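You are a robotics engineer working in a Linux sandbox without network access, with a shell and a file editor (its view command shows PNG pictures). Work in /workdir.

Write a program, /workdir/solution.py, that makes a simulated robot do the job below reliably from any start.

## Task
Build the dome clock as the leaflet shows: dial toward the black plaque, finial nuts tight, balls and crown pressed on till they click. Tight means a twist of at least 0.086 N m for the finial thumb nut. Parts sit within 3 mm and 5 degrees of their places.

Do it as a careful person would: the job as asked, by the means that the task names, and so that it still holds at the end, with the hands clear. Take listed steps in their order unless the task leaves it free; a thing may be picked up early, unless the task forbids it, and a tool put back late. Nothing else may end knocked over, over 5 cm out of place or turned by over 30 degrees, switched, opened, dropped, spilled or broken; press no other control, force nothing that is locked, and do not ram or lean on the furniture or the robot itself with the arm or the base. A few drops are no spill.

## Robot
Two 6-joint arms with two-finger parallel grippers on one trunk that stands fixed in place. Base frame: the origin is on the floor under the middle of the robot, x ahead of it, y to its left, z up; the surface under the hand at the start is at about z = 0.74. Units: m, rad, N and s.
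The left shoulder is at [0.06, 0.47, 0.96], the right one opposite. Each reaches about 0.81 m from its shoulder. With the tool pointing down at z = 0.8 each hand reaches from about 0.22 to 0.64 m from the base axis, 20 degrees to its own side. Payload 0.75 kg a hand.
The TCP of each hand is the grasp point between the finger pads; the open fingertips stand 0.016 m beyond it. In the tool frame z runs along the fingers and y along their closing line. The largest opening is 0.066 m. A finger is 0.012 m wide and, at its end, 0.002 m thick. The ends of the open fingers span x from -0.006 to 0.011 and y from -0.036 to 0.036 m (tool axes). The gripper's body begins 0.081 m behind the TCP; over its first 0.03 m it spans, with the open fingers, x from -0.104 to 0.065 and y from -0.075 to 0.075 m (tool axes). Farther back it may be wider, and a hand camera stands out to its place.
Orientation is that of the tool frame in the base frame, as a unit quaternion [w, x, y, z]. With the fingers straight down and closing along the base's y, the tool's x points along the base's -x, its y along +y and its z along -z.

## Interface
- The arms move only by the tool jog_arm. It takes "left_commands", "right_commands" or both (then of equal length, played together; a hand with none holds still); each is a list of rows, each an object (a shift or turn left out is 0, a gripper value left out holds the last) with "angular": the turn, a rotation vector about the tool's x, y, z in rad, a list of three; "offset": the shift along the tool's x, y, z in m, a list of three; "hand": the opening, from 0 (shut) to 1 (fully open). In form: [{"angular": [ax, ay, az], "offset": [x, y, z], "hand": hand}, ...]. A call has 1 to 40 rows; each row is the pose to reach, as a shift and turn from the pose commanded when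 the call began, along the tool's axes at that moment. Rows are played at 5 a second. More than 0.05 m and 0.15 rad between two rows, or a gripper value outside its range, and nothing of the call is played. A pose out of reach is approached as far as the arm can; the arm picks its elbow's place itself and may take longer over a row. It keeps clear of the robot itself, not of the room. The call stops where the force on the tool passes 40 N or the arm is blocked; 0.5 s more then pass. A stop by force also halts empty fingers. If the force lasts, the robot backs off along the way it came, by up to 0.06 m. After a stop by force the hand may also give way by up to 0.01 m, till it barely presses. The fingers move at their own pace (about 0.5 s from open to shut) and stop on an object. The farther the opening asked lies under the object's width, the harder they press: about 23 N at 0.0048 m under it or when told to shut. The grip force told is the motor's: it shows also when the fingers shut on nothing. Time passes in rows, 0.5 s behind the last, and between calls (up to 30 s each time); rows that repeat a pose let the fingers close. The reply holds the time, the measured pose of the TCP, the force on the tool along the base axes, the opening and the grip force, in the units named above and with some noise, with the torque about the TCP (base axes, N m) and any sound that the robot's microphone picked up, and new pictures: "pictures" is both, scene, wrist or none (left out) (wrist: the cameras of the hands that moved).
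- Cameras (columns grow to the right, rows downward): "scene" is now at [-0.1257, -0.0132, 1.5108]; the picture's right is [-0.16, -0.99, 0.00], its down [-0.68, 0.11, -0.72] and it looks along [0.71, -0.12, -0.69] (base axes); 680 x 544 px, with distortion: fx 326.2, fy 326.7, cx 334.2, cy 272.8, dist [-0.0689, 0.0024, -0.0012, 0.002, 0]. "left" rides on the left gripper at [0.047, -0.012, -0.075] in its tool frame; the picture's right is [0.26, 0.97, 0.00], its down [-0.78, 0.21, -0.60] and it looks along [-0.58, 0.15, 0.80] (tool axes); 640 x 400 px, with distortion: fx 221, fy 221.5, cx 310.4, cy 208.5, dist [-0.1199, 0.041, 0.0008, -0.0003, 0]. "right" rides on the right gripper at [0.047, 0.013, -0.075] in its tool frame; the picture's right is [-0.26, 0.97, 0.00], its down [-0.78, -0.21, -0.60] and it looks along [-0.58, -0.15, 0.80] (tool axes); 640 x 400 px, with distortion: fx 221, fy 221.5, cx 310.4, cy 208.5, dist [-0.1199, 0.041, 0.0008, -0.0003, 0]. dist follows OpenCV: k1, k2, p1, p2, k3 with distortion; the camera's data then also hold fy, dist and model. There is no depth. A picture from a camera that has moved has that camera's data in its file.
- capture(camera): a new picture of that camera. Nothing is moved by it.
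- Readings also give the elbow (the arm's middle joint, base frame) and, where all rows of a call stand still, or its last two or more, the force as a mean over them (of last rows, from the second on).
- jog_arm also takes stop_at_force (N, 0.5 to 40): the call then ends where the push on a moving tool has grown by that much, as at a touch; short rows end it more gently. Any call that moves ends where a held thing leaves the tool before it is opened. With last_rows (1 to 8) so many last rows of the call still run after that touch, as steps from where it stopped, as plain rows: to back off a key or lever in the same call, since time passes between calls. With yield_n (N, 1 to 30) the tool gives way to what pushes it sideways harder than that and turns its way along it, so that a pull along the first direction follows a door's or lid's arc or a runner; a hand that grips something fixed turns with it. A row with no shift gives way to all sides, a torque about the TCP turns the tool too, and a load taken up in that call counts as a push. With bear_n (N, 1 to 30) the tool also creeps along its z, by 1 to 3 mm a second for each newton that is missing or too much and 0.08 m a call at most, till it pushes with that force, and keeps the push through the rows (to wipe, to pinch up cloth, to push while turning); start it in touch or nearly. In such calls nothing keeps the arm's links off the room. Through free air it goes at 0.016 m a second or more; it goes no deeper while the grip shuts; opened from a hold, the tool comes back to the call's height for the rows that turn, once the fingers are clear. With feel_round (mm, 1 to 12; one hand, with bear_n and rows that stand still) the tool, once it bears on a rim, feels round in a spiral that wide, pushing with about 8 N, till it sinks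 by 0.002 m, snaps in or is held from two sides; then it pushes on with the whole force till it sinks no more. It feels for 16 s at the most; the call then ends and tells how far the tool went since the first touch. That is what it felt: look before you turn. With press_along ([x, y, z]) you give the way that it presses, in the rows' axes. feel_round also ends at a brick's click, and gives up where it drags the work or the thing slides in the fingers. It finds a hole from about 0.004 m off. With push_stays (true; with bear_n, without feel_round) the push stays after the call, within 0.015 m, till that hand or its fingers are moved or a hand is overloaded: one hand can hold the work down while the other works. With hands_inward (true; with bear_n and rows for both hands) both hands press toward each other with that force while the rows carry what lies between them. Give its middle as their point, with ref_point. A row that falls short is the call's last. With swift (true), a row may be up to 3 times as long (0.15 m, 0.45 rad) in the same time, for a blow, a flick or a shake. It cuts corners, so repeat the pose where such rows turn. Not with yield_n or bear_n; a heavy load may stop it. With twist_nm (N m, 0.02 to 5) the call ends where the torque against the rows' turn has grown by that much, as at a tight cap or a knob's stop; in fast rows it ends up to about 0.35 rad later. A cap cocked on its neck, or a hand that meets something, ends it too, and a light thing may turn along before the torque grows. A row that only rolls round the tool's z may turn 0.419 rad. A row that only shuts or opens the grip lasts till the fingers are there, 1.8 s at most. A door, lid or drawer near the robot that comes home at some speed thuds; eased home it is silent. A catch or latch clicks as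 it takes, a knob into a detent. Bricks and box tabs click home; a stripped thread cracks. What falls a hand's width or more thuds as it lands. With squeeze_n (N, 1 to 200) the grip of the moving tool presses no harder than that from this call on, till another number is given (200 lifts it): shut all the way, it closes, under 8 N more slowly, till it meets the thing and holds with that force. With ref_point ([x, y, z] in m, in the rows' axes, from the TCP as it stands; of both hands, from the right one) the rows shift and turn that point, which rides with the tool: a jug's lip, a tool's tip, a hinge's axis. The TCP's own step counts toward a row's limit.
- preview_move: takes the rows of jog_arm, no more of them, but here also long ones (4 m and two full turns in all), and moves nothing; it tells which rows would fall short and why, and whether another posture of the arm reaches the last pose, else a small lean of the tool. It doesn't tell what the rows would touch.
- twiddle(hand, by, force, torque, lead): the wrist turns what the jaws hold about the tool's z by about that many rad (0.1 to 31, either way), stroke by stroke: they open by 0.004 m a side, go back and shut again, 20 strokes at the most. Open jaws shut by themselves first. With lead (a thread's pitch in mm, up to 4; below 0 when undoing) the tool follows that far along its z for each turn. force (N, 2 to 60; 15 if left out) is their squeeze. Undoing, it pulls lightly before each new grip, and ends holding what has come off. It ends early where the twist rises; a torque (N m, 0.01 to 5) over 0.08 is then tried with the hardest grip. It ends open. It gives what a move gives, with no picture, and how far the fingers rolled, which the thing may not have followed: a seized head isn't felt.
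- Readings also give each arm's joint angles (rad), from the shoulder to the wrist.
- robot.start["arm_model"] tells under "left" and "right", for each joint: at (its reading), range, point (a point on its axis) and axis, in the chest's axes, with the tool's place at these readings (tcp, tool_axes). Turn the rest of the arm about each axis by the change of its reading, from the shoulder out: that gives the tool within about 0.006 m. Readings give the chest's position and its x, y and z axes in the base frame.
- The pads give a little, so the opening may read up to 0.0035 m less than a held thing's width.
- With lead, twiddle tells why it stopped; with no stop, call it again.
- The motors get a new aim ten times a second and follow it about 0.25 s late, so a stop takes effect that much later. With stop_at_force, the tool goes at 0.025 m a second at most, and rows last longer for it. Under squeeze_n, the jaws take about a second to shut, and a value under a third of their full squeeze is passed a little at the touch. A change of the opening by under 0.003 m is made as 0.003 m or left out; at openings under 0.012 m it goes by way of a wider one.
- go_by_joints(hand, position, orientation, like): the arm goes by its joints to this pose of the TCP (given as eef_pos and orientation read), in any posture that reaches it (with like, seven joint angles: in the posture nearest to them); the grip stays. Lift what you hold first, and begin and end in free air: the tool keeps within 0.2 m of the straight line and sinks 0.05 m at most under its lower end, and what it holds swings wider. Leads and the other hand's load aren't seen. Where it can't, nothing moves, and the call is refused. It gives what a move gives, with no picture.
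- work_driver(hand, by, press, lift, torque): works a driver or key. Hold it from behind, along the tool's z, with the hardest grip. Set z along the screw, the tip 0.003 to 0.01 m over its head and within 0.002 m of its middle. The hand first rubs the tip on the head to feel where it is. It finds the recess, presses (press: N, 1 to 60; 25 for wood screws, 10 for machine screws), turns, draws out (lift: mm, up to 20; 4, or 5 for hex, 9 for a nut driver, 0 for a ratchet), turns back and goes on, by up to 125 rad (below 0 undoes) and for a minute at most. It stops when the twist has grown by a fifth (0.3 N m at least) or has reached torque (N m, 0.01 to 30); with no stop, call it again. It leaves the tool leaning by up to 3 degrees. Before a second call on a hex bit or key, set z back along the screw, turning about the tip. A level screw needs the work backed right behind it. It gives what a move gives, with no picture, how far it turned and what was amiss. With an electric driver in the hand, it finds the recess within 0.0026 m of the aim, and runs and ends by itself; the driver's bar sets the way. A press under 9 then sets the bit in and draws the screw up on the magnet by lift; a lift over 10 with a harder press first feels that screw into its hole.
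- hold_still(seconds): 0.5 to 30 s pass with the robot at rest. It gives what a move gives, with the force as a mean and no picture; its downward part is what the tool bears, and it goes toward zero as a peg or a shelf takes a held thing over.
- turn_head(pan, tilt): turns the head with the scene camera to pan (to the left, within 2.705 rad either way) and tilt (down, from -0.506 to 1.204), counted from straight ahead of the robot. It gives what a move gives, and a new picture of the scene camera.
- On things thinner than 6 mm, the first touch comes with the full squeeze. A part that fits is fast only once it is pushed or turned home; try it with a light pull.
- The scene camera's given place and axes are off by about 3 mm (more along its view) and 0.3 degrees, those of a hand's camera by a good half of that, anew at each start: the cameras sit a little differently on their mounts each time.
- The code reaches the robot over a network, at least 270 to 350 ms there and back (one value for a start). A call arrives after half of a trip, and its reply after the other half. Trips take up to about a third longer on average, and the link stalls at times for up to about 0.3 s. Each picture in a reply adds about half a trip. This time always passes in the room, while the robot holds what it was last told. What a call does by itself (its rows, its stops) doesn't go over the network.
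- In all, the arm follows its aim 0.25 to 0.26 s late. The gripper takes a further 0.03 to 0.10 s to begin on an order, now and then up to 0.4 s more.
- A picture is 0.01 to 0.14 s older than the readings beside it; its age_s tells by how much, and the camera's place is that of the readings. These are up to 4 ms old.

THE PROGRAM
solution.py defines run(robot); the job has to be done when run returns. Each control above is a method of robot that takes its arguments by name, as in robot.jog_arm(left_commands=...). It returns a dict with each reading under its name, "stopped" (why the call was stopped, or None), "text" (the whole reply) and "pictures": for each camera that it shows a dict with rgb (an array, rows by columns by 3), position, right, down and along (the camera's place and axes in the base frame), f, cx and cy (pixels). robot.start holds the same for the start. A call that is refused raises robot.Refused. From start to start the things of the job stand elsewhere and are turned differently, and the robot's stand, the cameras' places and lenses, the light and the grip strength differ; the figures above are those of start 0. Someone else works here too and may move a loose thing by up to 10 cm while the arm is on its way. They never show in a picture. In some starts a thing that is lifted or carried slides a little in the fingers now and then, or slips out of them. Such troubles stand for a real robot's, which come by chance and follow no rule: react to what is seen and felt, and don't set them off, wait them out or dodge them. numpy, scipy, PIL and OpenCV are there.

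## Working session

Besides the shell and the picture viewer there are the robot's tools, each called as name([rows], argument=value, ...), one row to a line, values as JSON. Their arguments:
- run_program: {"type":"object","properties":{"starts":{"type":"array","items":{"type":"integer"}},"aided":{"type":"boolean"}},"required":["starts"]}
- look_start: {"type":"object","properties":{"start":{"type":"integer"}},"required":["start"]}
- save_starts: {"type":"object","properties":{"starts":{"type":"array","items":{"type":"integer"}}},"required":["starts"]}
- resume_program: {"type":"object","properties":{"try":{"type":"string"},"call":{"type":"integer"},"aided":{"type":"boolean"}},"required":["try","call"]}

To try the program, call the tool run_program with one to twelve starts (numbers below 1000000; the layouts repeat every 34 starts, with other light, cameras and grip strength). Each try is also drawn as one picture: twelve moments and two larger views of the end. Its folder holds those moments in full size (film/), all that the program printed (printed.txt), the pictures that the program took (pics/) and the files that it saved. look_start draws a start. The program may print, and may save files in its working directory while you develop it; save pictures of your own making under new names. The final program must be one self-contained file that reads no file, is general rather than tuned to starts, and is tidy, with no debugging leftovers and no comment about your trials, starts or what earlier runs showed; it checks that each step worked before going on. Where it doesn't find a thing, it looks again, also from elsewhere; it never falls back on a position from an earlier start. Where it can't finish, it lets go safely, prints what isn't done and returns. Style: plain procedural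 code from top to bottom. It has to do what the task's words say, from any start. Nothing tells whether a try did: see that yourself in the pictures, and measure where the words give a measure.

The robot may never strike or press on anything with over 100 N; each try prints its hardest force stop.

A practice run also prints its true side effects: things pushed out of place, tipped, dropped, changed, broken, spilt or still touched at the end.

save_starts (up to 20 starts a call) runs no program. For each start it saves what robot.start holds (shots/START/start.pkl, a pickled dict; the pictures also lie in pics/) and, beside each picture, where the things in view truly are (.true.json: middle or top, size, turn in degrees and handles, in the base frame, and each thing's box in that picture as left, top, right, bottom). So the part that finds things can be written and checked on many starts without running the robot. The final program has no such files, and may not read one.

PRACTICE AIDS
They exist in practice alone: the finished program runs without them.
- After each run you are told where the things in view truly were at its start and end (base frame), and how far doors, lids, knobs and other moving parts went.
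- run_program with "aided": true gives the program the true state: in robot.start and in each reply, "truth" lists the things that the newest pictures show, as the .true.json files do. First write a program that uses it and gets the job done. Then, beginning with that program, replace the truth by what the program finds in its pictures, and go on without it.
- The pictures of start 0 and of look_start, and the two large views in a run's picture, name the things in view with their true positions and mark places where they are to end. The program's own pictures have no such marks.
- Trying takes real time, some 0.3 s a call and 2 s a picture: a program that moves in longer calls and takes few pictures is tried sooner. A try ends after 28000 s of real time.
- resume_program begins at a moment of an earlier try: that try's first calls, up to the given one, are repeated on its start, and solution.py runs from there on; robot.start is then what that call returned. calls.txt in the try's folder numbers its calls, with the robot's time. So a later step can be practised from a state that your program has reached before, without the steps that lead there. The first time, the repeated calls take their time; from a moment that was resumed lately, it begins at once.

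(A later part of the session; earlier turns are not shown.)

```bash
cd /workdir; cat src/m_run.py src/l_steps.py
```

```text
# ---------------------------------------------------------------- the whole job

ATTEMPTS = 10
TROUBLES = (RuntimeError, LookupError, ValueError)  # a check failed, a thing has gone missing, a fit has no solution


def stand_back():
    """After a mishap, a hand that is down among the things lets go of what isn't its load, and rises clear of them."""
    for hand in HANDS:
        if not parked(hand):
            ARMS[hand].update(aim=None, trim=np.zeros(6))
            rest(hand)
            if not held_by(hand) and width_now(hand) < 0.05:
                set_opening(hand, width_now(hand) + 0.009)
            for _ in range(6):
                room = clearance(hand, joints_now(hand), width_now(hand), obstacles(), load_of(hand), 0.03)
                low = room < 0.025 or tool_now(hand)[2, 3] < TABLE + 0.07
                if not low or not joints_along(hand, [shifted(tool_now(hand), 0.04 * UP)], joints_now(hand)):
                    break
                rise(hand, 0.04)


def give_up():
    """Sets down what a hand still holds, and takes the arms away."""
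    for action in (stand_back, unload, park):
        try:
            action()
        except (*TROUBLES, NOW["robot"].Refused) as trouble:
            print("While giving up:", trouble)


def unload():
    for thing in held_things():
        shift_aside(thing["name"], lambda pose: {"cost": 0.0})


def seek_in_seat(thing):
    """Looks whether a part that has slipped from the fingers over its seat has fallen into it."""
    name, (host, mount, short) = thing["name"], thing.pop("seat")
    if name in THINGS or gap(LOST[name], place_of(THINGS[host]) @ mount) > 0.015:
        return
    fasten(THINGS.setdefault(name, thing), host, place_of(THINGS[host]) @ mount)
    try:
        if host == "pendulum":
            examine(host, 44 * DEG)
        if name == "dome":
            dome_is_home()
        elif KINDS[thing["kind"]]["turns"]:
            examine(name, 44 * DEG if name == "pendulum" else 8 * DEG)
        elif not sits(thing, (0, short), 2):
            del THINGS[name]
    except RuntimeError:
        del THINGS[name]


def press_askew():
    """Presses down the part last put on if it didn't show as it should. If that doesn't help, it has come off."""
    for name, next_kind, spots in (("pendulum", "ball", [(0, 0, 64)]), ("platform", "nut", [(-32, 0, 3), (32, 0, 3)]),
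                                   ("movement", "crown", [(-16, 0, 60.5), (16, 0, 60.5)])):
        if built(name) and not built(next_kind) and THINGS[name].get("doubts"):
            NOW["part"] = {"clicked": False}
            if THINGS[name]["doubts"] > 3:
                lose(THINGS[name])
            for spot in spots if name in THINGS else ():
                press_on(THINGS[name], spot, 0, 6 + 4 * THINGS[name]["doubts"])


def carry_out(title, step):
    """Does one step; after a mishap it looks the table over and goes on from where things then are."""
    for attempt in range(ATTEMPTS):
        try:
            if attempt:
                stand_back()
            if step is not survey and (attempt or missing()):
                if any(thing is not NOW["part"] or thing["kind"] == "dome" for thing in held_things()):
                    unload()
                if "seat" in NOW["part"]:
                    seek_in_seat(NOW["part"])
                press_askew()
                take_stock()
                for name in GROUPS[-1]:
                    if name not in THINGS and not held_things():
                        clear_deck(name)
            step()
            return True
        except (*TROUBLES, NOW["robot"].Refused) as trouble:
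            print("At %s: %s." % (title, trouble))
    return False


def run(robot):
    NOW.update(robot=robot, reply=robot.start)
    for hand in HANDS:
        ARMS[hand]["aim"] = read_pose(robot.start, hand)
    for number, (title, step) in enumerate(STEPS):
        if not carry_out(title, step):
            give_up()
            print("Not done:", ", ".join(title for title, _ in STEPS[number:]))
            return
    print("The clock is built.")


# ---------------------------------------------------------------- bringing the base within reach of both hands

# What it costs to clear a kind of thing out of the base's way, and to drag the base once.
BOTHER, DRAG = {"pillar": 3.0, "platform": 3.0, "dome": 3.0, "nut": 0.3}, 1.2
PIVOT = 0.053  # pulled sideways by a rod, the base turns about a point so far beyond its middle


def on_rods(height):
    return [pose_of(MM * np.array([side * ROD, 0, height])) for side in (-1, 1)]


def swept(start, end, count):
    """Poses of the base on its way, which is straight or an arc round a fixed point."""
    turn, shift, poses = wrap(yaw_of(end) - yaw_of(start)), end[:3, 3] - start[:3, 3], []
    for share in np.linspace(0, 1, count + 1):
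        chord = share * np.sinc(share * turn / (2 * np.pi)) / np.sinc(turn / (2 * np.pi))
        poses.append(pose_of(start[:3, 3] + chord * rot_z((share - 1) * turn / 2) @ shift,
                             rot_z(share * turn) @ start[:3, :3]))
    return poses


def rooms_along(route, points):
    """How near the base's rim comes to each of the points as it goes from pose to pose."""
    track = [route[0][:2, 3]] + [pose[:2, 3] for leg in zip(route, route[1:]) for pose in swept(*leg, 2)[1:]]
    least = np.linalg.norm(points - track[0], axis=1)
    for start, end in zip(track, track[1:]):
        share = np.clip((points - start) @ (end - start) / max(norm(end - start) ** 2, 1e-9), 0, 1)
        least = np.minimum(least, np.linalg.norm(points - start - share[:, None] * (end - start), axis=1))
    return least - BASE_RADIUS


def footprints():
    """The loose things other than the base, points round each of them, and where each one's points begin."""
    things = [thing for thing in THINGS.values() if thing["where"] == "loose" and thing["name"] != "base"]
    rings = []
    for thing in things:
        points = carry(place_of(thing), KINDS[thing["kind"]]["hull"]["corners"])[:, :2]
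        corners = points[ConvexHull(points).vertices]
        rings.append(np.vstack([np.linspace(a, b, int(norm(b - a) / 0.015) + 1, endpoint=False)
                                for a, b in zip(corners, np.roll(corners, 1, 0))]))
    return things, np.vstack(rings), np.cumsum([0] + [len(ring) for ring in rings[:-1]])


def in_the_way(route, things, points, firsts):
    """The things that the base would brush past on this route, end up beside, or hem in against the robot."""
    rooms = [np.minimum.reduceat(rooms_along(part, points), firsts) for part in (route[:1], route, route[-1:])]
    found = []
    for thing, first, least, last in zip(things, *rooms):
        hemmed = last < 0.02 or place_of(thing)[0, 3] < 0.24 and gap(place_of(thing), route[-1]) < 0.19
        if least < min(0.014, first - 0.002) or hemmed and thing["kind"] not in FIXTURES:
            found.append(thing)
    return found


def awkwardness(poses):
    """How hard the clock is to build at each pose: each rod has to be near one shoulder, and the middle near both."""
    points = np.array([(poses @ place)[:, :2, 3] for place in [np.eye(4)] + on_rods(0)])
    spans = np.array([np.linalg.norm(points - SHOULDER[hand][:2], axis=2) for hand in HANDS])
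    middle, rods = spans[:, 0].max(0), spans[:, 1:].min(0).max(0)
    tall = [middle_of(THINGS["dome"])[None]] if "dome" in THINGS else []
    room = KDTree(np.vstack(tall + [ROOM["leaflet"], [[9, 9, 9]]])[:, :2]).query(points[0])[0]
    excess = [(rods - 0.49) / 0.035, (rods - 0.545) / 0.008, (middle - 0.54) / 0.035, (0.26 - room) / 0.06]
    return (np.maximum(excess, 0) ** 2).sum(0)


def routes_from(here):
    """Ways to move the base, as its poses from drag to drag: it turns by a rod, and slides by its empty socket."""
    spots = ROOM["table"][ROOM["inside"] > BASE_RADIUS + 0.012]
    turns = [pose_of([x, 0, 0], rot_z(angle * DEG)) @ pose_of([-x, 0, 0])
             for x in (-PIVOT, PIVOT) for angle in range(-90, 91, 15) if angle]
    routes = [[here, here @ turn] for turn in turns]
    for spot in () if built("pendulum") else spots[(spots[:, 0] < 0.47) & (np.abs(spots[:, 1]) < 0.1)]:
        slid = pose_of([*spot, TABLE], here[:3, :3])
        routes += [[here, slid]] + [[here, slid, slid @ turn] for turn in turns]
        routes += [route + [pose_of(slid[:3, 3], route[1][:3, :3])] for route in routes[:len(turns)]]
    off = KDTree(spots).query([[route[1][:2, 3], route[-1][:2, 3]] for route in routes])[0].max(1)
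    return [route for route, distance in zip(routes, off) if distance < 0.0075]


def best_route(bother, refused):
    """The best route for the base, counting the trouble of clearing it; it has no drag if the base had best stay."""
    here, prints = place_of(THINGS["base"]), footprints()

    def trouble(route):
        things = in_the_way(route, *prints)
        for thing in (thing for thing in things if thing["name"] not in bother):
            bother[thing["name"]] = BOTHER.get(thing["kind"], 1.0) + 12 * (not has_grip(thing))
        return sum(bother[thing["name"]] for thing in things)

    routes = [[here]] + routes_from(here)
    costs = awkwardness(np.array([route[-1] for route in routes]))
    costs += [DRAG * (len(route) - 1) + 0.4 * abs(wrap(yaw_of(route[-1]) - yaw_of(here))) for route in routes]
    best = (costs[0] + min(trouble([here]), 30), [here])
    for k in np.argsort(costs[1:]) + 1:
        if costs[k] >= best[0]:
            break
        if all(norm(twist_between(routes[k][1], pose) * [1, 1, 0, 0, 0, 0.1]) > 0.03 for pose in refused):
            best = min(best, (costs[k] + trouble(routes[k]), routes[k]), key=lambda option: option[0])
    return best[1]


def plan_drag(goal):
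    """A grip with which one hand can take the base to the goal: on its socket, or on the rod that goes farther."""
    here, pinch, best = place_of(THINGS["base"]), np.eye(4), {"cost": np.inf}
    if abs(wrap(yaw_of(goal) - yaw_of(here))) > 0.1:
        pinch = max(on_rods(0), key=lambda rod: gap(here @ rod, goal @ rod))
    clock = [thing for thing in THINGS.values() if thing["name"] == "base" or thing["where"] in ("built", "watched")]
    own = np.vstack([carry(place_of(thing), KINDS[thing["kind"]]["skin"]) for thing in clock])
    beside = own[(own[:, 2] > TABLE + 0.045) & (np.linalg.norm(own[:, :2] - (here @ pinch)[:2, 3], axis=1) > 0.02)]
    cloud = obstacles([thing["name"] for thing in clock])
    around = np.hstack([cloud, beside.T])
    for hand, grip in product(HANDS, grips_on("base", here)):
        if gap(grip["grip"] @ pose_of(grip["pad"]), pinch) > 0.01:
            continue
        hold, way = station(hand, here @ grip["grip"], LIFT), [pose @ grip["grip"] for pose in swept(here, goal, 6)]
        cost = hold["cost"]
        path = cost < best["cost"] and joints_along(hand, way + [shifted(way[-1], LIFT * UP)], hold["path"][0])
        if path and cost + max(map(strain, path)) < best["cost"]:
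            cost += max(map(strain, path)) + crowding(hold, grip["opening"], around, own.T)
            if cost < best["cost"]:
                cost += crowding({"hand": hand, "path": path, "crowding": None}, grip["opening"], cloud)
            if cost < best["cost"]:
                best = dict(grip, cost=cost, hand=hand, take=hold, goal=goal)
    return best if best["cost"] < np.inf else None


def drag(plan):
    base, hand = THINGS["base"], plan["hand"]
    grasp(base, plan)
    start, grip = place_of(base), inverse(place_of(base)) @ tool_now(hand)
    count = 1 + int(max(gap(start, plan["goal"]) / 0.04, abs(twist_between(start, plan["goal"])[5]) / 0.25))
    for number, stop in enumerate(swept(start, plan["goal"], count)[1:] + [plan["goal"]]):
        if not slide(hand, shifted(stop @ grip, 0.001 * UP), pace=0.01) or not holds(hand, plan):
            break
        pose = tool_now(hand) @ inverse(grip)
        put_disc(pose_of([*pose[:2, 3], TABLE], rot_z(yaw_of(pose))), 0.004 if number == count else 0.015)
    ARMS[hand]["trim"][:] = 0
    rest(hand)
    set_opening(hand, plan["opening"])
    rise(hand, LIFT)
    settle_base(40 * DEG)


def keep_free(route):
    spots = ROOM["table"][rooms_along(route, ROOM["table"]) < 0.015]
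    ROOM["reserved"] = np.c_[spots, np.full(len(spots), TABLE)]


def bring_within_reach():
    """Moves the base to where the hands reach all of it, clearing loose parts out of its way."""
    stuck, refused = dict.fromkeys(FIXTURES, np.inf), []
    for _ in range(12):
        route = best_route(dict(stuck), refused)
        keep_free(route)
        if len(route) == 1:
            return
        for thing in in_the_way(route, *footprints()):
            if not (put_away(thing) or clear_round(thing) and put_away(thing)):
                stuck[thing["name"]] = np.inf
                break
        else:
            if glance():
                plan = plan_drag(route[1])
                if plan:
                    drag(plan)
                else:
                    refused.append(route[1])
    raise RuntimeError("the base can't be brought within reach")


def make_room():
    """Moves away the small parts that the hands couldn't take any more once the clock stands beside them."""
    glance()
    base = place_of(THINGS["base"])
    keep_free([base])
    ROOM["coming"] = np.vstack([carry(shifted(base, PLATFORM_SEAT * MM * UP), KINDS[kind]["skin"])
                                for kind in ("platform", "movement")])
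    ROOM["reserved"] = np.vstack([ROOM["reserved"], ROOM["coming"]])
    try:
        for name in ("nut 1", "nut 2", "movement", "crown"):
            if name in THINGS and gap(place_of(THINGS[name]), base) < 0.2 and not has_grip(THINGS[name]):
                ROOM["coming"], coming = np.zeros((0, 3)), ROOM["coming"]
                put_away(THINGS[name])
                ROOM["coming"] = coming
    finally:
        ROOM["coming"] = np.zeros((0, 3))


def place_base():
    bring_within_reach()
    make_room()
    if not check_front("base"):
        raise RuntimeError("the plaque can't be made out")


# ---------------------------------------------------------------- the steps of the leaflet

# Heights of the seats above the base's underside (mm), and where the balls sit on the pendulum.
PILLAR_SEAT, PLATFORM_SEAT, DOME_SEAT = 28.0, 98.0, 19.5
NUT_STOP = 0.005  # a nut slides down its rod till it is so far above the platform
NUT_HOLD = 0.0215  # the TCP's height above the platform while a nut is turned
PINS = [spun(np.eye(4), (45 + 90 * k) * DEG) @ pose_of([PIN_CIRCLE * MM, 0, 18 * MM]) for k in range(4)]


def next_of(kind):
    """The name of a part of this kind that is still to be put on: one in a hand, else the nearest."""
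    left = [thing for thing in THINGS.values() if thing["kind"] == kind and thing["where"] in ("loose", *HANDS)]
    if not left:
        raise RuntimeError("a %s is not to be found" % kind)
    base = place_of(THINGS["base"])
    return min(left, key=lambda thing: (thing["where"] == "loose") * gap(place_of(thing), base))["name"]


def vacant(seats, host, kind):
    places = [inverse(place_of(THINGS[host])) @ place_of(thing) for thing in built(kind)]
    return [seat for seat in seats if all(gap(seat, place) > 0.01 for place in places)]


def fit_pendulum():
    if not built("pendulum"):
        seat_part("pendulum", "base", all_round(pose_of([0, 0, 28 * MM]), 4), (SOCKET_TOP - 28) * MM, 0.10)
    examine("pendulum", 8 * DEG)


def press_ball(ball):
    """Presses a ball till it clicks. The pendulum may spin under the fingers, so at need all balls are pressed."""
    NOW["part"] = ball
    for target in [ball, ball] + built("ball"):
        if ball["clicked"]:
            return
        press_on(target, (0, 0, 18.7), 0)
        examine("pendulum", 44 * DEG)
        if not ball["clicked"] and not sits(target):
            ball["clicked"] = target is not ball
            lose(target)
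            raise RuntimeError("a ball has come off its pin")
    if not ball["clicked"]:
        raise RuntimeError("a ball doesn't click")


def stand_ball(name):
    """Makes sure that a ball stands on its flat; where the hand can't lean far enough, it is turned there by stages."""
    for _ in range(8):
        if known(name)["where"] in HANDS:
            return
        examine_ball(name)
        ball = THINGS[name]
        if upright(place_of(ball)):
            return
        if not has_grip(ball):
            clear_round(ball)
        plan = plan_turning(ball)
        take(ball, plan)
        set_down(ball, plan)
    raise RuntimeError("a ball won't stand on its flat")


def plan_turning(ball):
    """The carry that sets a ball down as nearly upright as can be; for one on its top, any heading will do."""
    here, spots, best = place_of(ball), free_spots(ball)[:5], (np.inf, None)
    if tilt_of(here) > 170 * DEG:
        away = min((here[:2, 3] - SHOULDER[hand][:2] for hand in HANDS), key=norm)
        here = pose_of(here[:3, 3], rot_z(np.arctan2(away[1], away[0])) @ rot_y(179.9 * DEG))
        put_at_rest(ball["name"], here, 0.001, 0.002)
    for stage, tilt in enumerate(tilt for tilt in BALL_TILTS if tilt * DEG < tilt_of(here) + 0.1):
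        for number, spot in enumerate(spots):
            if best[0] > 3 * stage + 0.5 * number:
                plan = plan_carry(ball, here, all_rests("ball", spot, rot_y(tilt * DEG)), LIFT)
                if plan and plan["cost"] + 3 * stage + 0.5 * number < best[0]:
                    best = (plan["cost"] + 3 * stage + 0.5 * number, plan)
    if not best[1]:
        raise RuntimeError("no hand can turn a ball")
    return best[1]


def fit_balls():
    """Opposite pins take their balls in turn, so that the pendulum leans as little as can be."""
    if THINGS["pendulum"]["where"] != "watched":
        examine("pendulum", 44 * DEG)
    while True:
        for ball in built("ball"):
            press_ball(ball)
        pins = vacant(PINS, "pendulum", "ball")
        if not pins:
            return
        if len(pins) == 3:
            pins = [max(pins, key=lambda pin: gap(pin, built("ball")[0]["mount"]))]
        name = next_of("ball")
        stand_ball(name)
        seat_part(name, "pendulum", [pose for pin in pins for pose in all_round(pin)], 0.006, 0.075)
        examine("pendulum", 44 * DEG)


def true_pendulum():
    """Turns the pendulum by its knob till its arms stand midway between the rods."""
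    for _ in range(5):
        settle_base(25 * DEG)
        pendulum = examine("pendulum", 20 * DEG)
        turn = wrap(yaw_of(place_of(THINGS["base"])) - yaw_of(place_of(pendulum)), np.pi / 2)
        if abs(turn) < 2 * DEG:
            fasten(pendulum, "base", place_of(pendulum))
            return
        goal = pose_of(place_of(pendulum)[:3, 3], rot_z(yaw_of(place_of(pendulum)) + turn))
        plan = plan_carry(pendulum, place_of(pendulum), [goal], LIFT)
        if not plan:
            raise RuntimeError("no hand can turn the pendulum")
        grasp(pendulum, plan)
        slide(plan["hand"], goal @ inverse(place_of(pendulum)) @ tool_now(plan["hand"]), pace=0.01, learn=False)
        fasten(pendulum, "base", goal)
        leave(plan)
    raise RuntimeError("the pendulum doesn't stay as it is turned")


def fit_pillars():
    if not built("pillar") and not held_things():
        make_room()
    while len(built("pillar")) < 2:
        name = next_of("pillar")
        pose = place_of(THINGS[name])
        if THINGS[name]["where"] == "loose" and not upright(pose) and pose[:2, 2] @ pose[:2, 3] > 0:
            put_at_rest(name, pose @ pose_of([0, 0, 70 * MM], rot_x(np.pi)), 0.002, 0.05)  # either end may be its top
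        seats = [pose for seat in vacant(on_rods(PILLAR_SEAT), "base", "pillar") for pose in all_round(seat)]
        seat_part(name, "base", seats, (ROD_TOP - PILLAR_SEAT) * MM, 0.125)


def fit_platform():
    if not built("platform"):
        before = yaw_of(place_of(THINGS["base"]))
        settle_base(15 * DEG)
        change = wrap(yaw_of(place_of(THINGS["base"])) - before)
        if abs(change) < 3 * DEG:  # the rods showed better without the pillars
            put("base", spun(place_of(THINGS["base"]), -change / 2), doubt_of(0.001, 0.01))
        seats = all_round(pose_of([0, 0, PLATFORM_SEAT * MM]), 2)
        seat_part("platform", "base", seats, (ROD_TOP - PLATFORM_SEAT) * MM, 0.07)
    examine_top(12 * DEG)


def pinch_line(hand):
    """The upright plane midway between the pads, as a level direction and a distance along it."""
    tool = tool_now(hand)
    return tool[:2, 1], tool[:2, 1] @ carry(tool, ARMS[hand]["point"])[:2]


def hover(hand, foot, shift=(0, 0), least=-2.0, **options):
    """Rests the arm over the nut whose foot is to end there, making up for what the hand has sunk or risen."""
    high = tool_now(hand)[2, 3] - foot[2] - NUT_HOLD
    rest(hand, shift, np.interp(high, [0.003 * least, 0.002, 0.003, 0.006], [least, 0.7, 0.7, 1.5]), **options)


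def check_nut_held(hand):
    if not 0.011 < width_now(hand) < 0.019:
        raise RuntimeError("the fingers have lost the nut")


def regrip(hand, foot, back):
    """Opens, rolls back and shuts on the nut again. Each grip tells more of where its foot is, which is corrected."""
    last = pinch_line(hand)
    foot[:2] += last[0] * (last[1] - last[0] @ foot[:2])
    hover(hand, foot, opening=0.026)
    if back:
        roll(hand, back)
    for attempt in range(3):
        if attempt:
            set_opening(hand, 0.026)
        for _ in range(4):
            off, high = foot - carry(tool_now(hand), ARMS[hand]["point"]), tool_now(hand)[2, 3] - foot[2] - NUT_HOLD
            if norm(off[:2]) < 0.001 and -0.0025 < high < 0.003:
                break
            hover(hand, foot, off)
        set_opening(hand, 0)
        check_nut_held(hand)
        line = pinch_line(hand)
        if abs(np.linalg.det([last[0], line[0]])) > 0.5:
            foot[:2] = np.linalg.solve([last[0], line[0]], [last[1], line[1]])
        else:
            foot[:2] += line[0] * (line[1] - line[0] @ foot[:2])
        if abs(carry(inverse(tool_now(hand)), foot + 0.0105 * UP)[0] - ARMS[hand]["point"][0]) < 0.0017:
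            break
    hover(hand, foot, least=-0.3)


def twist_now(hand):
    return NOW["reply"][hand + "_wrist_torque"][2]


def run_free(hand, free):
    """One long stroke on a nut, gathering the twists that are read while it runs free. False once it turns stiffly."""
    left = 2.6 - MIRROR[hand] * joints_now(hand)[5]
    count = max(int(left / 1.2), 1)
    for _ in range(count):
        start = tool_now(hand)
        stiff = not roll(hand, left / count, twist_nm=0.2) or twist_now(hand) > np.median(free) + 0.075
        check_nut_held(hand)
        if stiff or gap(start, tool_now(hand)) > 0.0028:
            return False
        free.append(twist_now(hand))
    return True


def turn_tight(hand, free):
    """Turns a nut on by small steps. True once the twist shows that it is tight."""
    twists = [0.0, 0.0]
    for _ in range(14):
        roll(hand, 0.08)
        check_nut_held(hand)
        twists.append(twist_now(hand) - np.median(free))
        if np.median(twists[-3:]) > 0.115:
            return True
    return False


def screw_down(hand, foot, free):
    """Runs the nut down its rod stroke by stroke, then turns it tight; one that was run down before is tried first."""
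    ARMS[hand]["point"] = np.array([0.001, 0, 0.01])
    rest(hand, down=1.0)
    stiff = len(free) > 12
    for _ in range(22):
        if stiff or not run_free(hand, free):
            regrip(hand, foot, min(0.0, 0.5 - MIRROR[hand] * joints_now(hand)[5]))
            if turn_tight(hand, free):
                hover(hand, foot, opening=0.026)
                return
        stiff = False
        regrip(hand, foot, -2.6 - MIRROR[hand] * joints_now(hand)[5])
    raise RuntimeError("a nut doesn't get tight")


def tighten(nut):
    """Takes a nut that sits on its rod from above and screws it down; the base may slide meanwhile."""
    pose = shifted(place_of(nut), NUT_STOP * UP)
    plan = plan_carry(nut, pose, [pose], LIFT, steepest=0)
    if not plan:
        bring_within_reach()
        raise RuntimeError("no hand could turn a nut")
    watch("base", doubt_of(0.001, 0.015))
    grasp(nut, dict(plan, grip=shifted(plan["grip"], NUT_STOP * UP)))
    was, foot = place_of(nut)[:3, 3], place_of(nut)[:3, 3].copy()
    try:
        screw_down(plan["hand"], foot, nut.setdefault("free", [WRIST_DRAG] * 3))
        nut["tight"] = True
    finally:
        put_disc(shifted(place_of(THINGS["base"]), foot - was), 0.008)
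    rise(plan["hand"], 0.06)


def fit_nuts():
    while True:
        slack = [nut for nut in built("nut") if not nut["tight"]]
        rods = vacant(on_rods(PLATFORM_SEAT + 3), "base", "nut")
        if slack and not sits(slack[0], (NUT_STOP, NUT_STOP / 2, 0)):
            lose(slack[0])
            raise RuntimeError("a nut isn't on its rod")
        if slack:
            tighten(slack[0])
            settle_base(32 * DEG)
        elif rods:
            seat_part(next_of("nut"), "base", [pose for rod in rods for pose in all_round(rod)],
                      (ROD_TOP - PLATFORM_SEAT - 3) * MM, 0.06, short=NUT_STOP)
            examine_top(8 * DEG)
        else:
            return


def fit_movement():
    if not built("movement"):
        movement = known("movement")
        for _ in range(3):
            if not upright(movement["stay"]["pose"]):
                shift_aside("movement", lambda pose: upright(pose) and {"cost": 0.0})
        if not upright(movement["stay"]["pose"]):
            raise RuntimeError("no hand can stand the movement up")
        if movement["where"] == "loose" and not check_front("movement"):
            put_away(movement)
            raise RuntimeError("the dial can't be made out")
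        check_front("base")
        platform = examine("platform", 4 * DEG)
        turn = np.pi * (place_of(platform)[:3, 1] @ place_of(THINGS["base"])[:3, 1] < 0)
        seat_part("movement", "platform", [pose_of([0, 0, 3 * MM], rot_z(turn))], 0.010, 0.07)
        fasten(platform, "base", place_of(platform))
    examine("movement", 4 * DEG)


def fit_crown():
    if not built("crown"):
        seat_part("crown", "movement", all_round(pose_of([0, 0, 64.2 * MM])), 0.0078, 0.06, short=0.0025)
    crown = NOW["part"] = THINGS["crown"]
    if not crown["clicked"]:
        press_on(crown, (0, 0, 25.7), 0.009)
    if not crown["clicked"]:
        examine("movement", 8 * DEG)
        if not sits(crown, (0, 0.002, 0.004)):
            lose(crown)
        raise RuntimeError("the crown doesn't click")
    fasten(THINGS["movement"], "base", place_of(THINGS["movement"]))


def dome_is_home():
    """Measures the dome by its knob, and tells whether that stands where it does on a dome that is all the way down."""
    base = watch("base", doubt_of(0.002))
    dome = put("dome", place_of(THINGS["dome"]), doubt_of(0.005, height=0.004))
    views = []
    try:
        for _ in range(3):
            views.append(look_at(middle_of(dome), 0.1, views))
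        seen = sum("dome" in notice(view, ["base", "dome"]) for view in views)
    finally:
        fasten(dome, "base", place_of(dome))
    if seen < 2:
        raise RuntimeError("the dome doesn't show on the base")
    return gap(place_of(dome), place_of(base)) < 0.006 and dome["mount"][2, 3] < DOME_SEAT * MM + 0.0035


def fit_dome():
    seats = all_round(pose_of([0, 0, DOME_SEAT * MM]))
    if not built("dome"):
        watch("base", doubt_of(0.003, 0.03))
        close_views([middle_of(THINGS["base"])], 0.16, 2)
        seat_part("dome", "base", seats, 0.085, 0.205)
    for offset in SEARCH:
        if dome_is_home():
            return
        dome = THINGS["dome"]
        seat = pose_of(carry(place_of(THINGS["base"]), DOME_SEAT * MM * UP), place_of(dome)[:3, :3])
        plan = plan_carry(dome, place_of(dome), [seat], LIFT)
        if not plan:
            break
        grasp(dome, plan)
        goal = shifted(seat @ inverse(place_of(dome)) @ tool_now(plan["hand"]), offset[:3])
        rise(plan["hand"], 0.015)
        slide(plan["hand"], shifted(goal, 0.025 * UP), pace=0.005)
        let_down(plan["hand"], goal, 0.008, 0.0)
        fasten(dome, "base", seat)
        leave(plan)
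    raise RuntimeError("the dome doesn't go all the way down")


STEPS = [("finding the parts", survey), ("placing the base", place_base), ("the pendulum", fit_pendulum),
         ("the balls", fit_balls), ("turning the pendulum true", true_pendulum), ("the pillars", fit_pillars),
         ("the platform", fit_platform), ("the nuts", fit_nuts), ("the movement", fit_movement),
         ("the crown", fit_crown), ("the dome", fit_dome), ("clearing the hands", park)]
```

```bash
cd /workdir; cat src/k_handling.py
```

```text
# ---------------------------------------------------------------- taking things and setting them down

# The shifts and turns with which a part is tried when it doesn't go in at once.
SEARCH = ([np.r_[0, 0, 0, 0, 0, turn * DEG] for turn in (0, 0, 1.7, -1.7)]
          + [radius * MM * np.r_[np.cos(a), np.sin(a), 0, 0, 0, 0]
             for radius in (1.4, 2.5) for a in np.arange(5) * 0.4 * np.pi + radius])


def tool_for(thing, pose, height=0.0):
    """The tool's pose that has the held thing so high above this pose."""
    return shifted(pose, height * UP) @ inverse(thing["in_hand"])


def squared(in_hand, plan):
    """A pose in the hand once the pads have centred the thing and turned it square to them."""
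    pinch = carry(plan["grip"], plan["pad"])
    rot = rot_between(in_hand[:3, :3] @ plan["grip"][:3, 1], np.array([0, 1.0, 0])) @ in_hand[:3, :3]
    return pose_of(carry(in_hand, pinch) * [1, 0, 1] - rot @ pinch, rot)


def measure_held(thing, view, shift):
    """Corrects the thing's pose in the hand by a picture.

    It is taken to be within about 'shift' of where it was, unless it has clearly slid farther between the pads.
    """
    kind, tool = thing["kind"], view["tool"]
    pose, features, lever = tool @ thing["in_hand"], KINDS[kind]["features"], np.eye(6)
    lever[:3, 3:] = np.cross(np.eye(3), thing["in_hand"][:3, 3] - thing["hold"]["pad"]).T
    axes = np.kron(np.eye(2), tool[:3, :3]) @ lever

    def spread(shift, turn):
        sideways = min(0.3 * turn, 0.006)
        return axes @ np.diag(np.array([shift, 0.0005, shift, sideways, turn, sideways]) ** 2) @ axes.T

    near = spread(shift, 0.002 if kind in ("ball", "dome") else 20 * shift)
    found = good_fit(view, features, pose, near, 0.55)
    if not found or found["share"] < 0.8:
        across = unit(np.cross(thing["hold"]["pad"] - MOUNT[view["camera"]][:3, 3], [0, 1, 0]))
        turns = np.array([0] if kind == "ball" else [-0.12, 0, 0.12])
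        starts = [twisted(pose, axes @ np.r_[slip * across, 0, turn, 0])
                  for slip in np.arange(-5, 6, 2.5) * MM for turn in turns]
        if kind == "pillar":
            starts += [pose @ pose_of([0, 0, slip * MM]) for slip in np.arange(-14, 15, 2)]
        wide = spread(0.0015, 0.002 + 0.4 * turns.max())
        fits = [good_fit(view, features, start, wide, 0.65, (7, 5, 3, 2)) for start in starts]
        unmoved = fit(view, [(body, "any") for body, _ in features], pose, near)["share"]
        least = 0.12 + max(unmoved, found["share"] if found else 0)
        better = [other for other in fits if other and other["share"] > least]
        found = max(better, key=lambda other: other["share"], default=found)
    if found:
        thing["in_hand"] = inverse(tool) @ found["pose"]
    return bool(found)


def lower(hand, goal, heights, steer=0.55):
    """Steps down through these heights above the goal, steering with the wrist. False at a touch."""
    for height in heights:
        if not sink(hand, shifted(goal, height * UP)):
            return False
        nudge(hand, steer * np.clip(miss(hand, goal), -0.003, 0.003))
    return True


def reach_for(thing, plan):
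    """Brings the open fingers round the thing, making sure on the way that it is still there."""
    hand, was = plan["hand"], place_of(known(thing["name"]))
    ARMS[hand]["point"] = plan["pad"]
    open_wide(hand)
    travel(hand, plan["take"]["path"][-1])
    seen = look_for(thing, hand)
    change_opening(hand, plan["opening"])
    for height in (0.035, 0.018):
        if seen is False and thing["where"] == "loose" and thing["name"] != "base":
            lose(thing)
        if seen is False or gap(was, place_of(thing)) > 0.008 or norm(twist_between(was, place_of(thing))[3:]) > 0.3:
            raise RuntimeError("the %s is not where it was" % thing["kind"])
        if not slide(hand, shifted(place_of(thing) @ plan["grip"], height * UP)):
            ROOM["barred"].append((hand, plan["take"]["tool"]))
            raise RuntimeError("the hand has met something on its way to the %s" % thing["kind"])
        if height > 0.02:
            seen = bool(look_for(thing, hand) or seen and thing["name"] in THINGS)
    lower(hand, place_of(thing) @ plan["grip"], (0.011, 0.005, 0))


def grasp(thing, plan):
    """Shuts the fingers on the thing, and checks by their opening that they have it."""
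    hand = plan["hand"]
    reach_for(thing, plan)
    set_opening(hand, 0)
    if not holds(hand, plan):
        set_opening(hand, plan["opening"])
        if thing["name"] == "base":
            put_disc(place_of(thing), 0.01)
        elif thing["where"] == "loose":
            lose(thing)
        raise RuntimeError("the fingers didn't shut on the %s" % thing["kind"])


def take(thing, plan):
    hand = plan["hand"]
    grasp(thing, plan)
    thing.update(where=hand, in_hand=squared(inverse(tool_now(hand)) @ place_of(thing), plan),
                 hold={key: plan[key] for key in ("pad", "widths", "opening", "rough")} | {"cost": 0.0})
    rise(hand, LIFT)
    measure_held(thing, picture(hand), 0.001)


def bring(thing, plan, goal):
    """Carries the held thing to the top of the plan's way down to the goal."""
    hand = plan["hand"]
    ARMS[hand]["point"] = thing["in_hand"][:3, 3]
    q = true_joints(hand, tool_for(thing, goal, plan["set"]["rise"]), plan["set"]["path"][-1])
    travel(hand, plan["set"]["path"][-1] if q is None else q)


def set_down(thing, plan):
    """Sets the held thing on the table at the plan's goal and sees where it came to rest."""
    hand, goal = plan["hand"], plan["goal"]
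    bring(thing, plan, goal)
    measure_held(thing, look(hand), 0.0007)
    for height in (0.03, 0.012):
        slide(hand, tool_for(thing, goal, height))
    lower(hand, tool_for(thing, goal), (0.005, 0.002, 0, -0.002))
    put_at_rest(thing["name"], goal, 0.003, 0.2)
    leave(plan)
    open_wide(hand)
    seen = look_for(thing, hand)
    place = seen is None and viewpoint(middle_of(thing), 0.09, hands=[hand])
    if place:
        travel(*place)
        seen = look_for(thing, hand)
    if not seen:
        lose(thing)
        raise RuntimeError("the %s didn't stay where it was set down" % thing["kind"])


def shift_aside(name, onward):
    """Moves the thing to a free place from which 'onward' has a good plan. False if there is none."""
    thing = known(name)
    plan = plan_stop(thing, onward)
    if plan and thing["where"] not in HANDS:
        take(thing, plan)
    if plan:
        set_down(thing, plan)
    return bool(plan)


def has_grip(thing):
    """True if a hand can take the thing where it is, and not only by a makeshift grip."""
    here, cloud = place_of(thing), obstacles([thing["name"]])
    own = carry(here, KINDS[thing["kind"]]["skin"]).T
    grips = [grip for grip in grips_on(thing["kind"], here) if grip["cost"] < 5]
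    places = [(station(hand, here @ grip["grip"], LIFT), grip) for hand in HANDS for grip in grips]
    return any(place["cost"] < 3 and crowding(place, grip["opening"], cloud, own) < 2
               for place, grip in sorted(places, key=lambda pair: pair[0]["cost"]))


def put_away(thing):
    """Moves a thing to a free place from which it can be taken again."""
    return shift_aside(thing["name"], lambda pose: plan_carry(thing, pose, all_round(pose, 4), LIFT))


def clear_deck(name):
    """Seeks a small part that is nowhere on the table on the base's deck, and takes it off."""
    kind, point, score, pose = kind_named(name), middle_of(THINGS["base"]), 0.0, None
    for distance in (0.12, 0.06):
        views = close_views([point], distance, 4)
        if len(views) < 3:
            return
        score, pose = seek_on_deck(views, kind)
        point = carry(pose, outer_body(kind)["middle"])
    if score > 0.65:
        thing = put_at_rest(name, pose, 0.001, 0.05)
        thing.update(where="watched", features=[(outer_body(kind), "any")])
        try:
            put_away(thing)
        finally:
            if thing["where"] in ("watched", "built"):
                lose(thing)


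def grip_with(thing, other, pose):
    """True if a hand could take the thing, were the other one at this pose."""
    stay = other["stay"]
    other["stay"] = dict(stay, pose=pose)
    free = has_grip(thing)
    other["stay"] = stay
    return free


def clear_round(thing):
    """Moves away the loose part that keeps the hands from the thing. False if there is none."""
    here = place_of(thing)
    others = [other for other in THINGS.values() if other is not thing and other["where"] == "loose"
              and other["kind"] not in ("base", *FIXTURES) and gap(place_of(other), here) < 0.3]
    for other in sorted(others, key=lambda other: gap(place_of(other), here) - outer_body(other["kind"])["middle"][2]):
        def onward(pose):
            return grip_with(thing, other, pose) and plan_carry(other, pose, all_round(pose, 4), LIFT)

        if grip_with(thing, other, pose_of()) and shift_aside(other["name"], onward):
            return True
    return False


def make_ready(name, onward):
    """The plan that 'onward' makes for the thing, after stops on the table to turn it or bring it nearer at need."""
    for stops in range(5):
        thing = known(name)
        plan = onward(starting_pose(thing))
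        if plan and plan["cost"] < 6 + 3 * stops:
            return plan
        freed = thing["where"] == "loose" and not has_grip(thing) and clear_round(thing)
        if not freed and not shift_aside(name, onward):
            break
    if not plan:
        if thing["where"] == "loose":
            lose(thing)  # to look at it afresh
        raise RuntimeError("no hand can bring the %s to its place" % kind_named(name))
    return plan


def let_down(hand, goal, entry, short):
    """Lets the held thing down till the tool is at the goal, or 'short' of it; it meets its mate 'entry' higher.

    Tells whether it got there.
    """
    def height():
        return -miss(hand, goal)[2]

    lower(hand, goal, entry + np.array([0.014, 0.009, 0.004]))
    near = np.arange(entry - 0.001, max(entry - 0.010, short + 0.002), -0.004)
    lower(hand, goal, [*near, *np.arange(entry - 0.022, short + 0.006, -0.015), short + 0.001], steer=0)
    for _ in range(30):
        before = height()
        if before < short - 0.003 or not press(hand, goal, 7) or before - height() < 0.001:
            break
    return height() < short + min(0.3 * entry, 0.0025 + 0.04 * entry)


def seat_part(name, host, mounts, entry, drop, short=0.0):
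    """Fetches a part and lets it down onto its host, at the handiest of these poses in the host's frame.

    Once it is let go there it counts as built.
    """
    def onward(pose):
        return plan_carry(THINGS[name], pose, [levelled(place_of(THINGS[host]) @ mount) for mount in mounts], drop)

    watch("base", doubt_of(0.001, 0.015))
    plan = make_ready(name, onward)
    thing, hand = known(name), plan["hand"]
    mount = min(mounts, key=lambda mount: norm(twist_between(place_of(THINGS[host]) @ mount, plan["goal"])))
    if thing["where"] not in HANDS:
        preview(plan)
        take(thing, plan)

    def seat():
        return levelled(place_of(THINGS[host]) @ mount)

    bring(thing, plan, seat())
    NOW["part"] = thing
    thing.update(clicked=False, tight=False, seat=(host, mount, short))
    for height in np.linspace(drop, entry + 0.022, 2 + int((drop - entry) / 0.06))[1:]:
        measure_held(thing, look(hand), 0.0007)
        slide(hand, tool_for(thing, seat(), height))
    for attempt, offset in enumerate(SEARCH):
        was, view = tool_for(thing, seat()), look(hand)
        measure_held(thing, view, 0.0007)
        if attempt and host == "pendulum":
            find_turn(watch(host, doubt_of(0.001)), place_of(THINGS[host]), [view], 20 * DEG)
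        if norm(twist_between(was, tool_for(thing, seat())) * [1, 1, 0, 0.1, 0.1, 0.1]) > 0.002:
            for height in (0.032, 0.022):
                slide(hand, tool_for(thing, twisted(seat(), offset), entry + height), pace=0.01)
        rocked = (levelled(place_of(THINGS[host])) @ mount)[2, 3] - seat()[2, 3]
        if let_down(hand, tool_for(thing, twisted(seat(), offset)), entry, short + rocked) or thing["clicked"]:
            fasten(thing, host, place_of(THINGS[host]) @ mount)
            del thing["seat"]
            leave(plan)
            return
        for height in (0.035, 0.026):
            slide(hand, tool_for(thing, twisted(seat(), offset), entry + height), pace=0.01)
        if host != "pendulum":
            watch(host, doubt_of(0.0007, 0.012))
    slide(hand, tool_for(thing, seat(), drop))
    thing["failures"] = thing.get("failures", 0) + 1
    if thing["failures"] % 2 == 0:
        put_away(thing)  # to take it afresh
    raise RuntimeError("the %s doesn't go on" % thing["kind"])


def preview(plan):
    """A look at the seat with the empty hand, from the posture in which the part will come."""
    hand, cloud = plan["hand"], obstacles()
    for q in plan["set"]["path"][-2:]:
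        if clearance(hand, q, WIDEST, cloud) > 0.008:
            open_wide(hand)
            travel(hand, q)
            look(hand)
            return


def leave(plan):
    """Lets go of a thing with the arm at ease and the fingers as wide as there is room for, so as not to lift it."""
    hand, opening, cloud = plan["hand"], plan["opening"] - 0.004, obstacles()
    for wider in np.minimum(opening + MM * np.arange(4, 21, 4), WIDEST):
        if min(clearance(hand, q, wider, cloud) for q in [joints_now(hand)] + plan["set"]["path"][1:3]) < 0.004:
            break
        opening = wider
    rest(hand)
    set_opening(hand, opening)
    rise(hand, min(plan["set"]["rise"], LIFT))


def press_on(thing, spot, opening, hardest=30):
    """Presses on a spot of the thing (mm) with the fingertips, harder and harder till it clicks."""
    point, cloud, places = np.array([0.0045, 0, 0.016]), obstacles([thing["name"]]), []
    for hand in HANDS:
        for lean in (0, 15 * DEG):
            for heading in np.arange(SPOKES) * SPOKE:
                rot = tool_rot(heading, lean)
                place = station(hand, pose_of(carry(place_of(thing), MM * np.array(spot)) - rot @ point, rot), 0.05)
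                if place["path"]:
                    places.append((place["cost"] + 4 * lean + 0.1 * norm(place["path"][-1] - joints_now(hand)), place))
    places = sorted(places, key=lambda pair: pair[0])[:40]
    places = [(cost + crowding(place, opening, cloud), place) for cost, place in places]
    cost, place = min(places, key=lambda pair: pair[0], default=(np.inf, None))
    if cost == np.inf:
        raise RuntimeError("no hand can press on the %s" % thing["kind"])
    hand, goal = place["hand"], place["tool"]
    ARMS[hand]["point"] = point
    change_opening(hand, opening)
    travel(hand, place["path"][-1])
    for height in (0.032, 0.018):
        slide(hand, shifted(goal, height * UP))
    lower(hand, goal, (0.013, 0.008, 0.003))
    lower(hand, goal, (0, -0.003), steer=0)
    for force in range(6, hardest + 1, 4):
        if NOW["part"]["clicked"] or norm(miss(hand, goal)) > 0.009 or not press(hand, goal, force):
            break
    rise(hand, 0.05)
```

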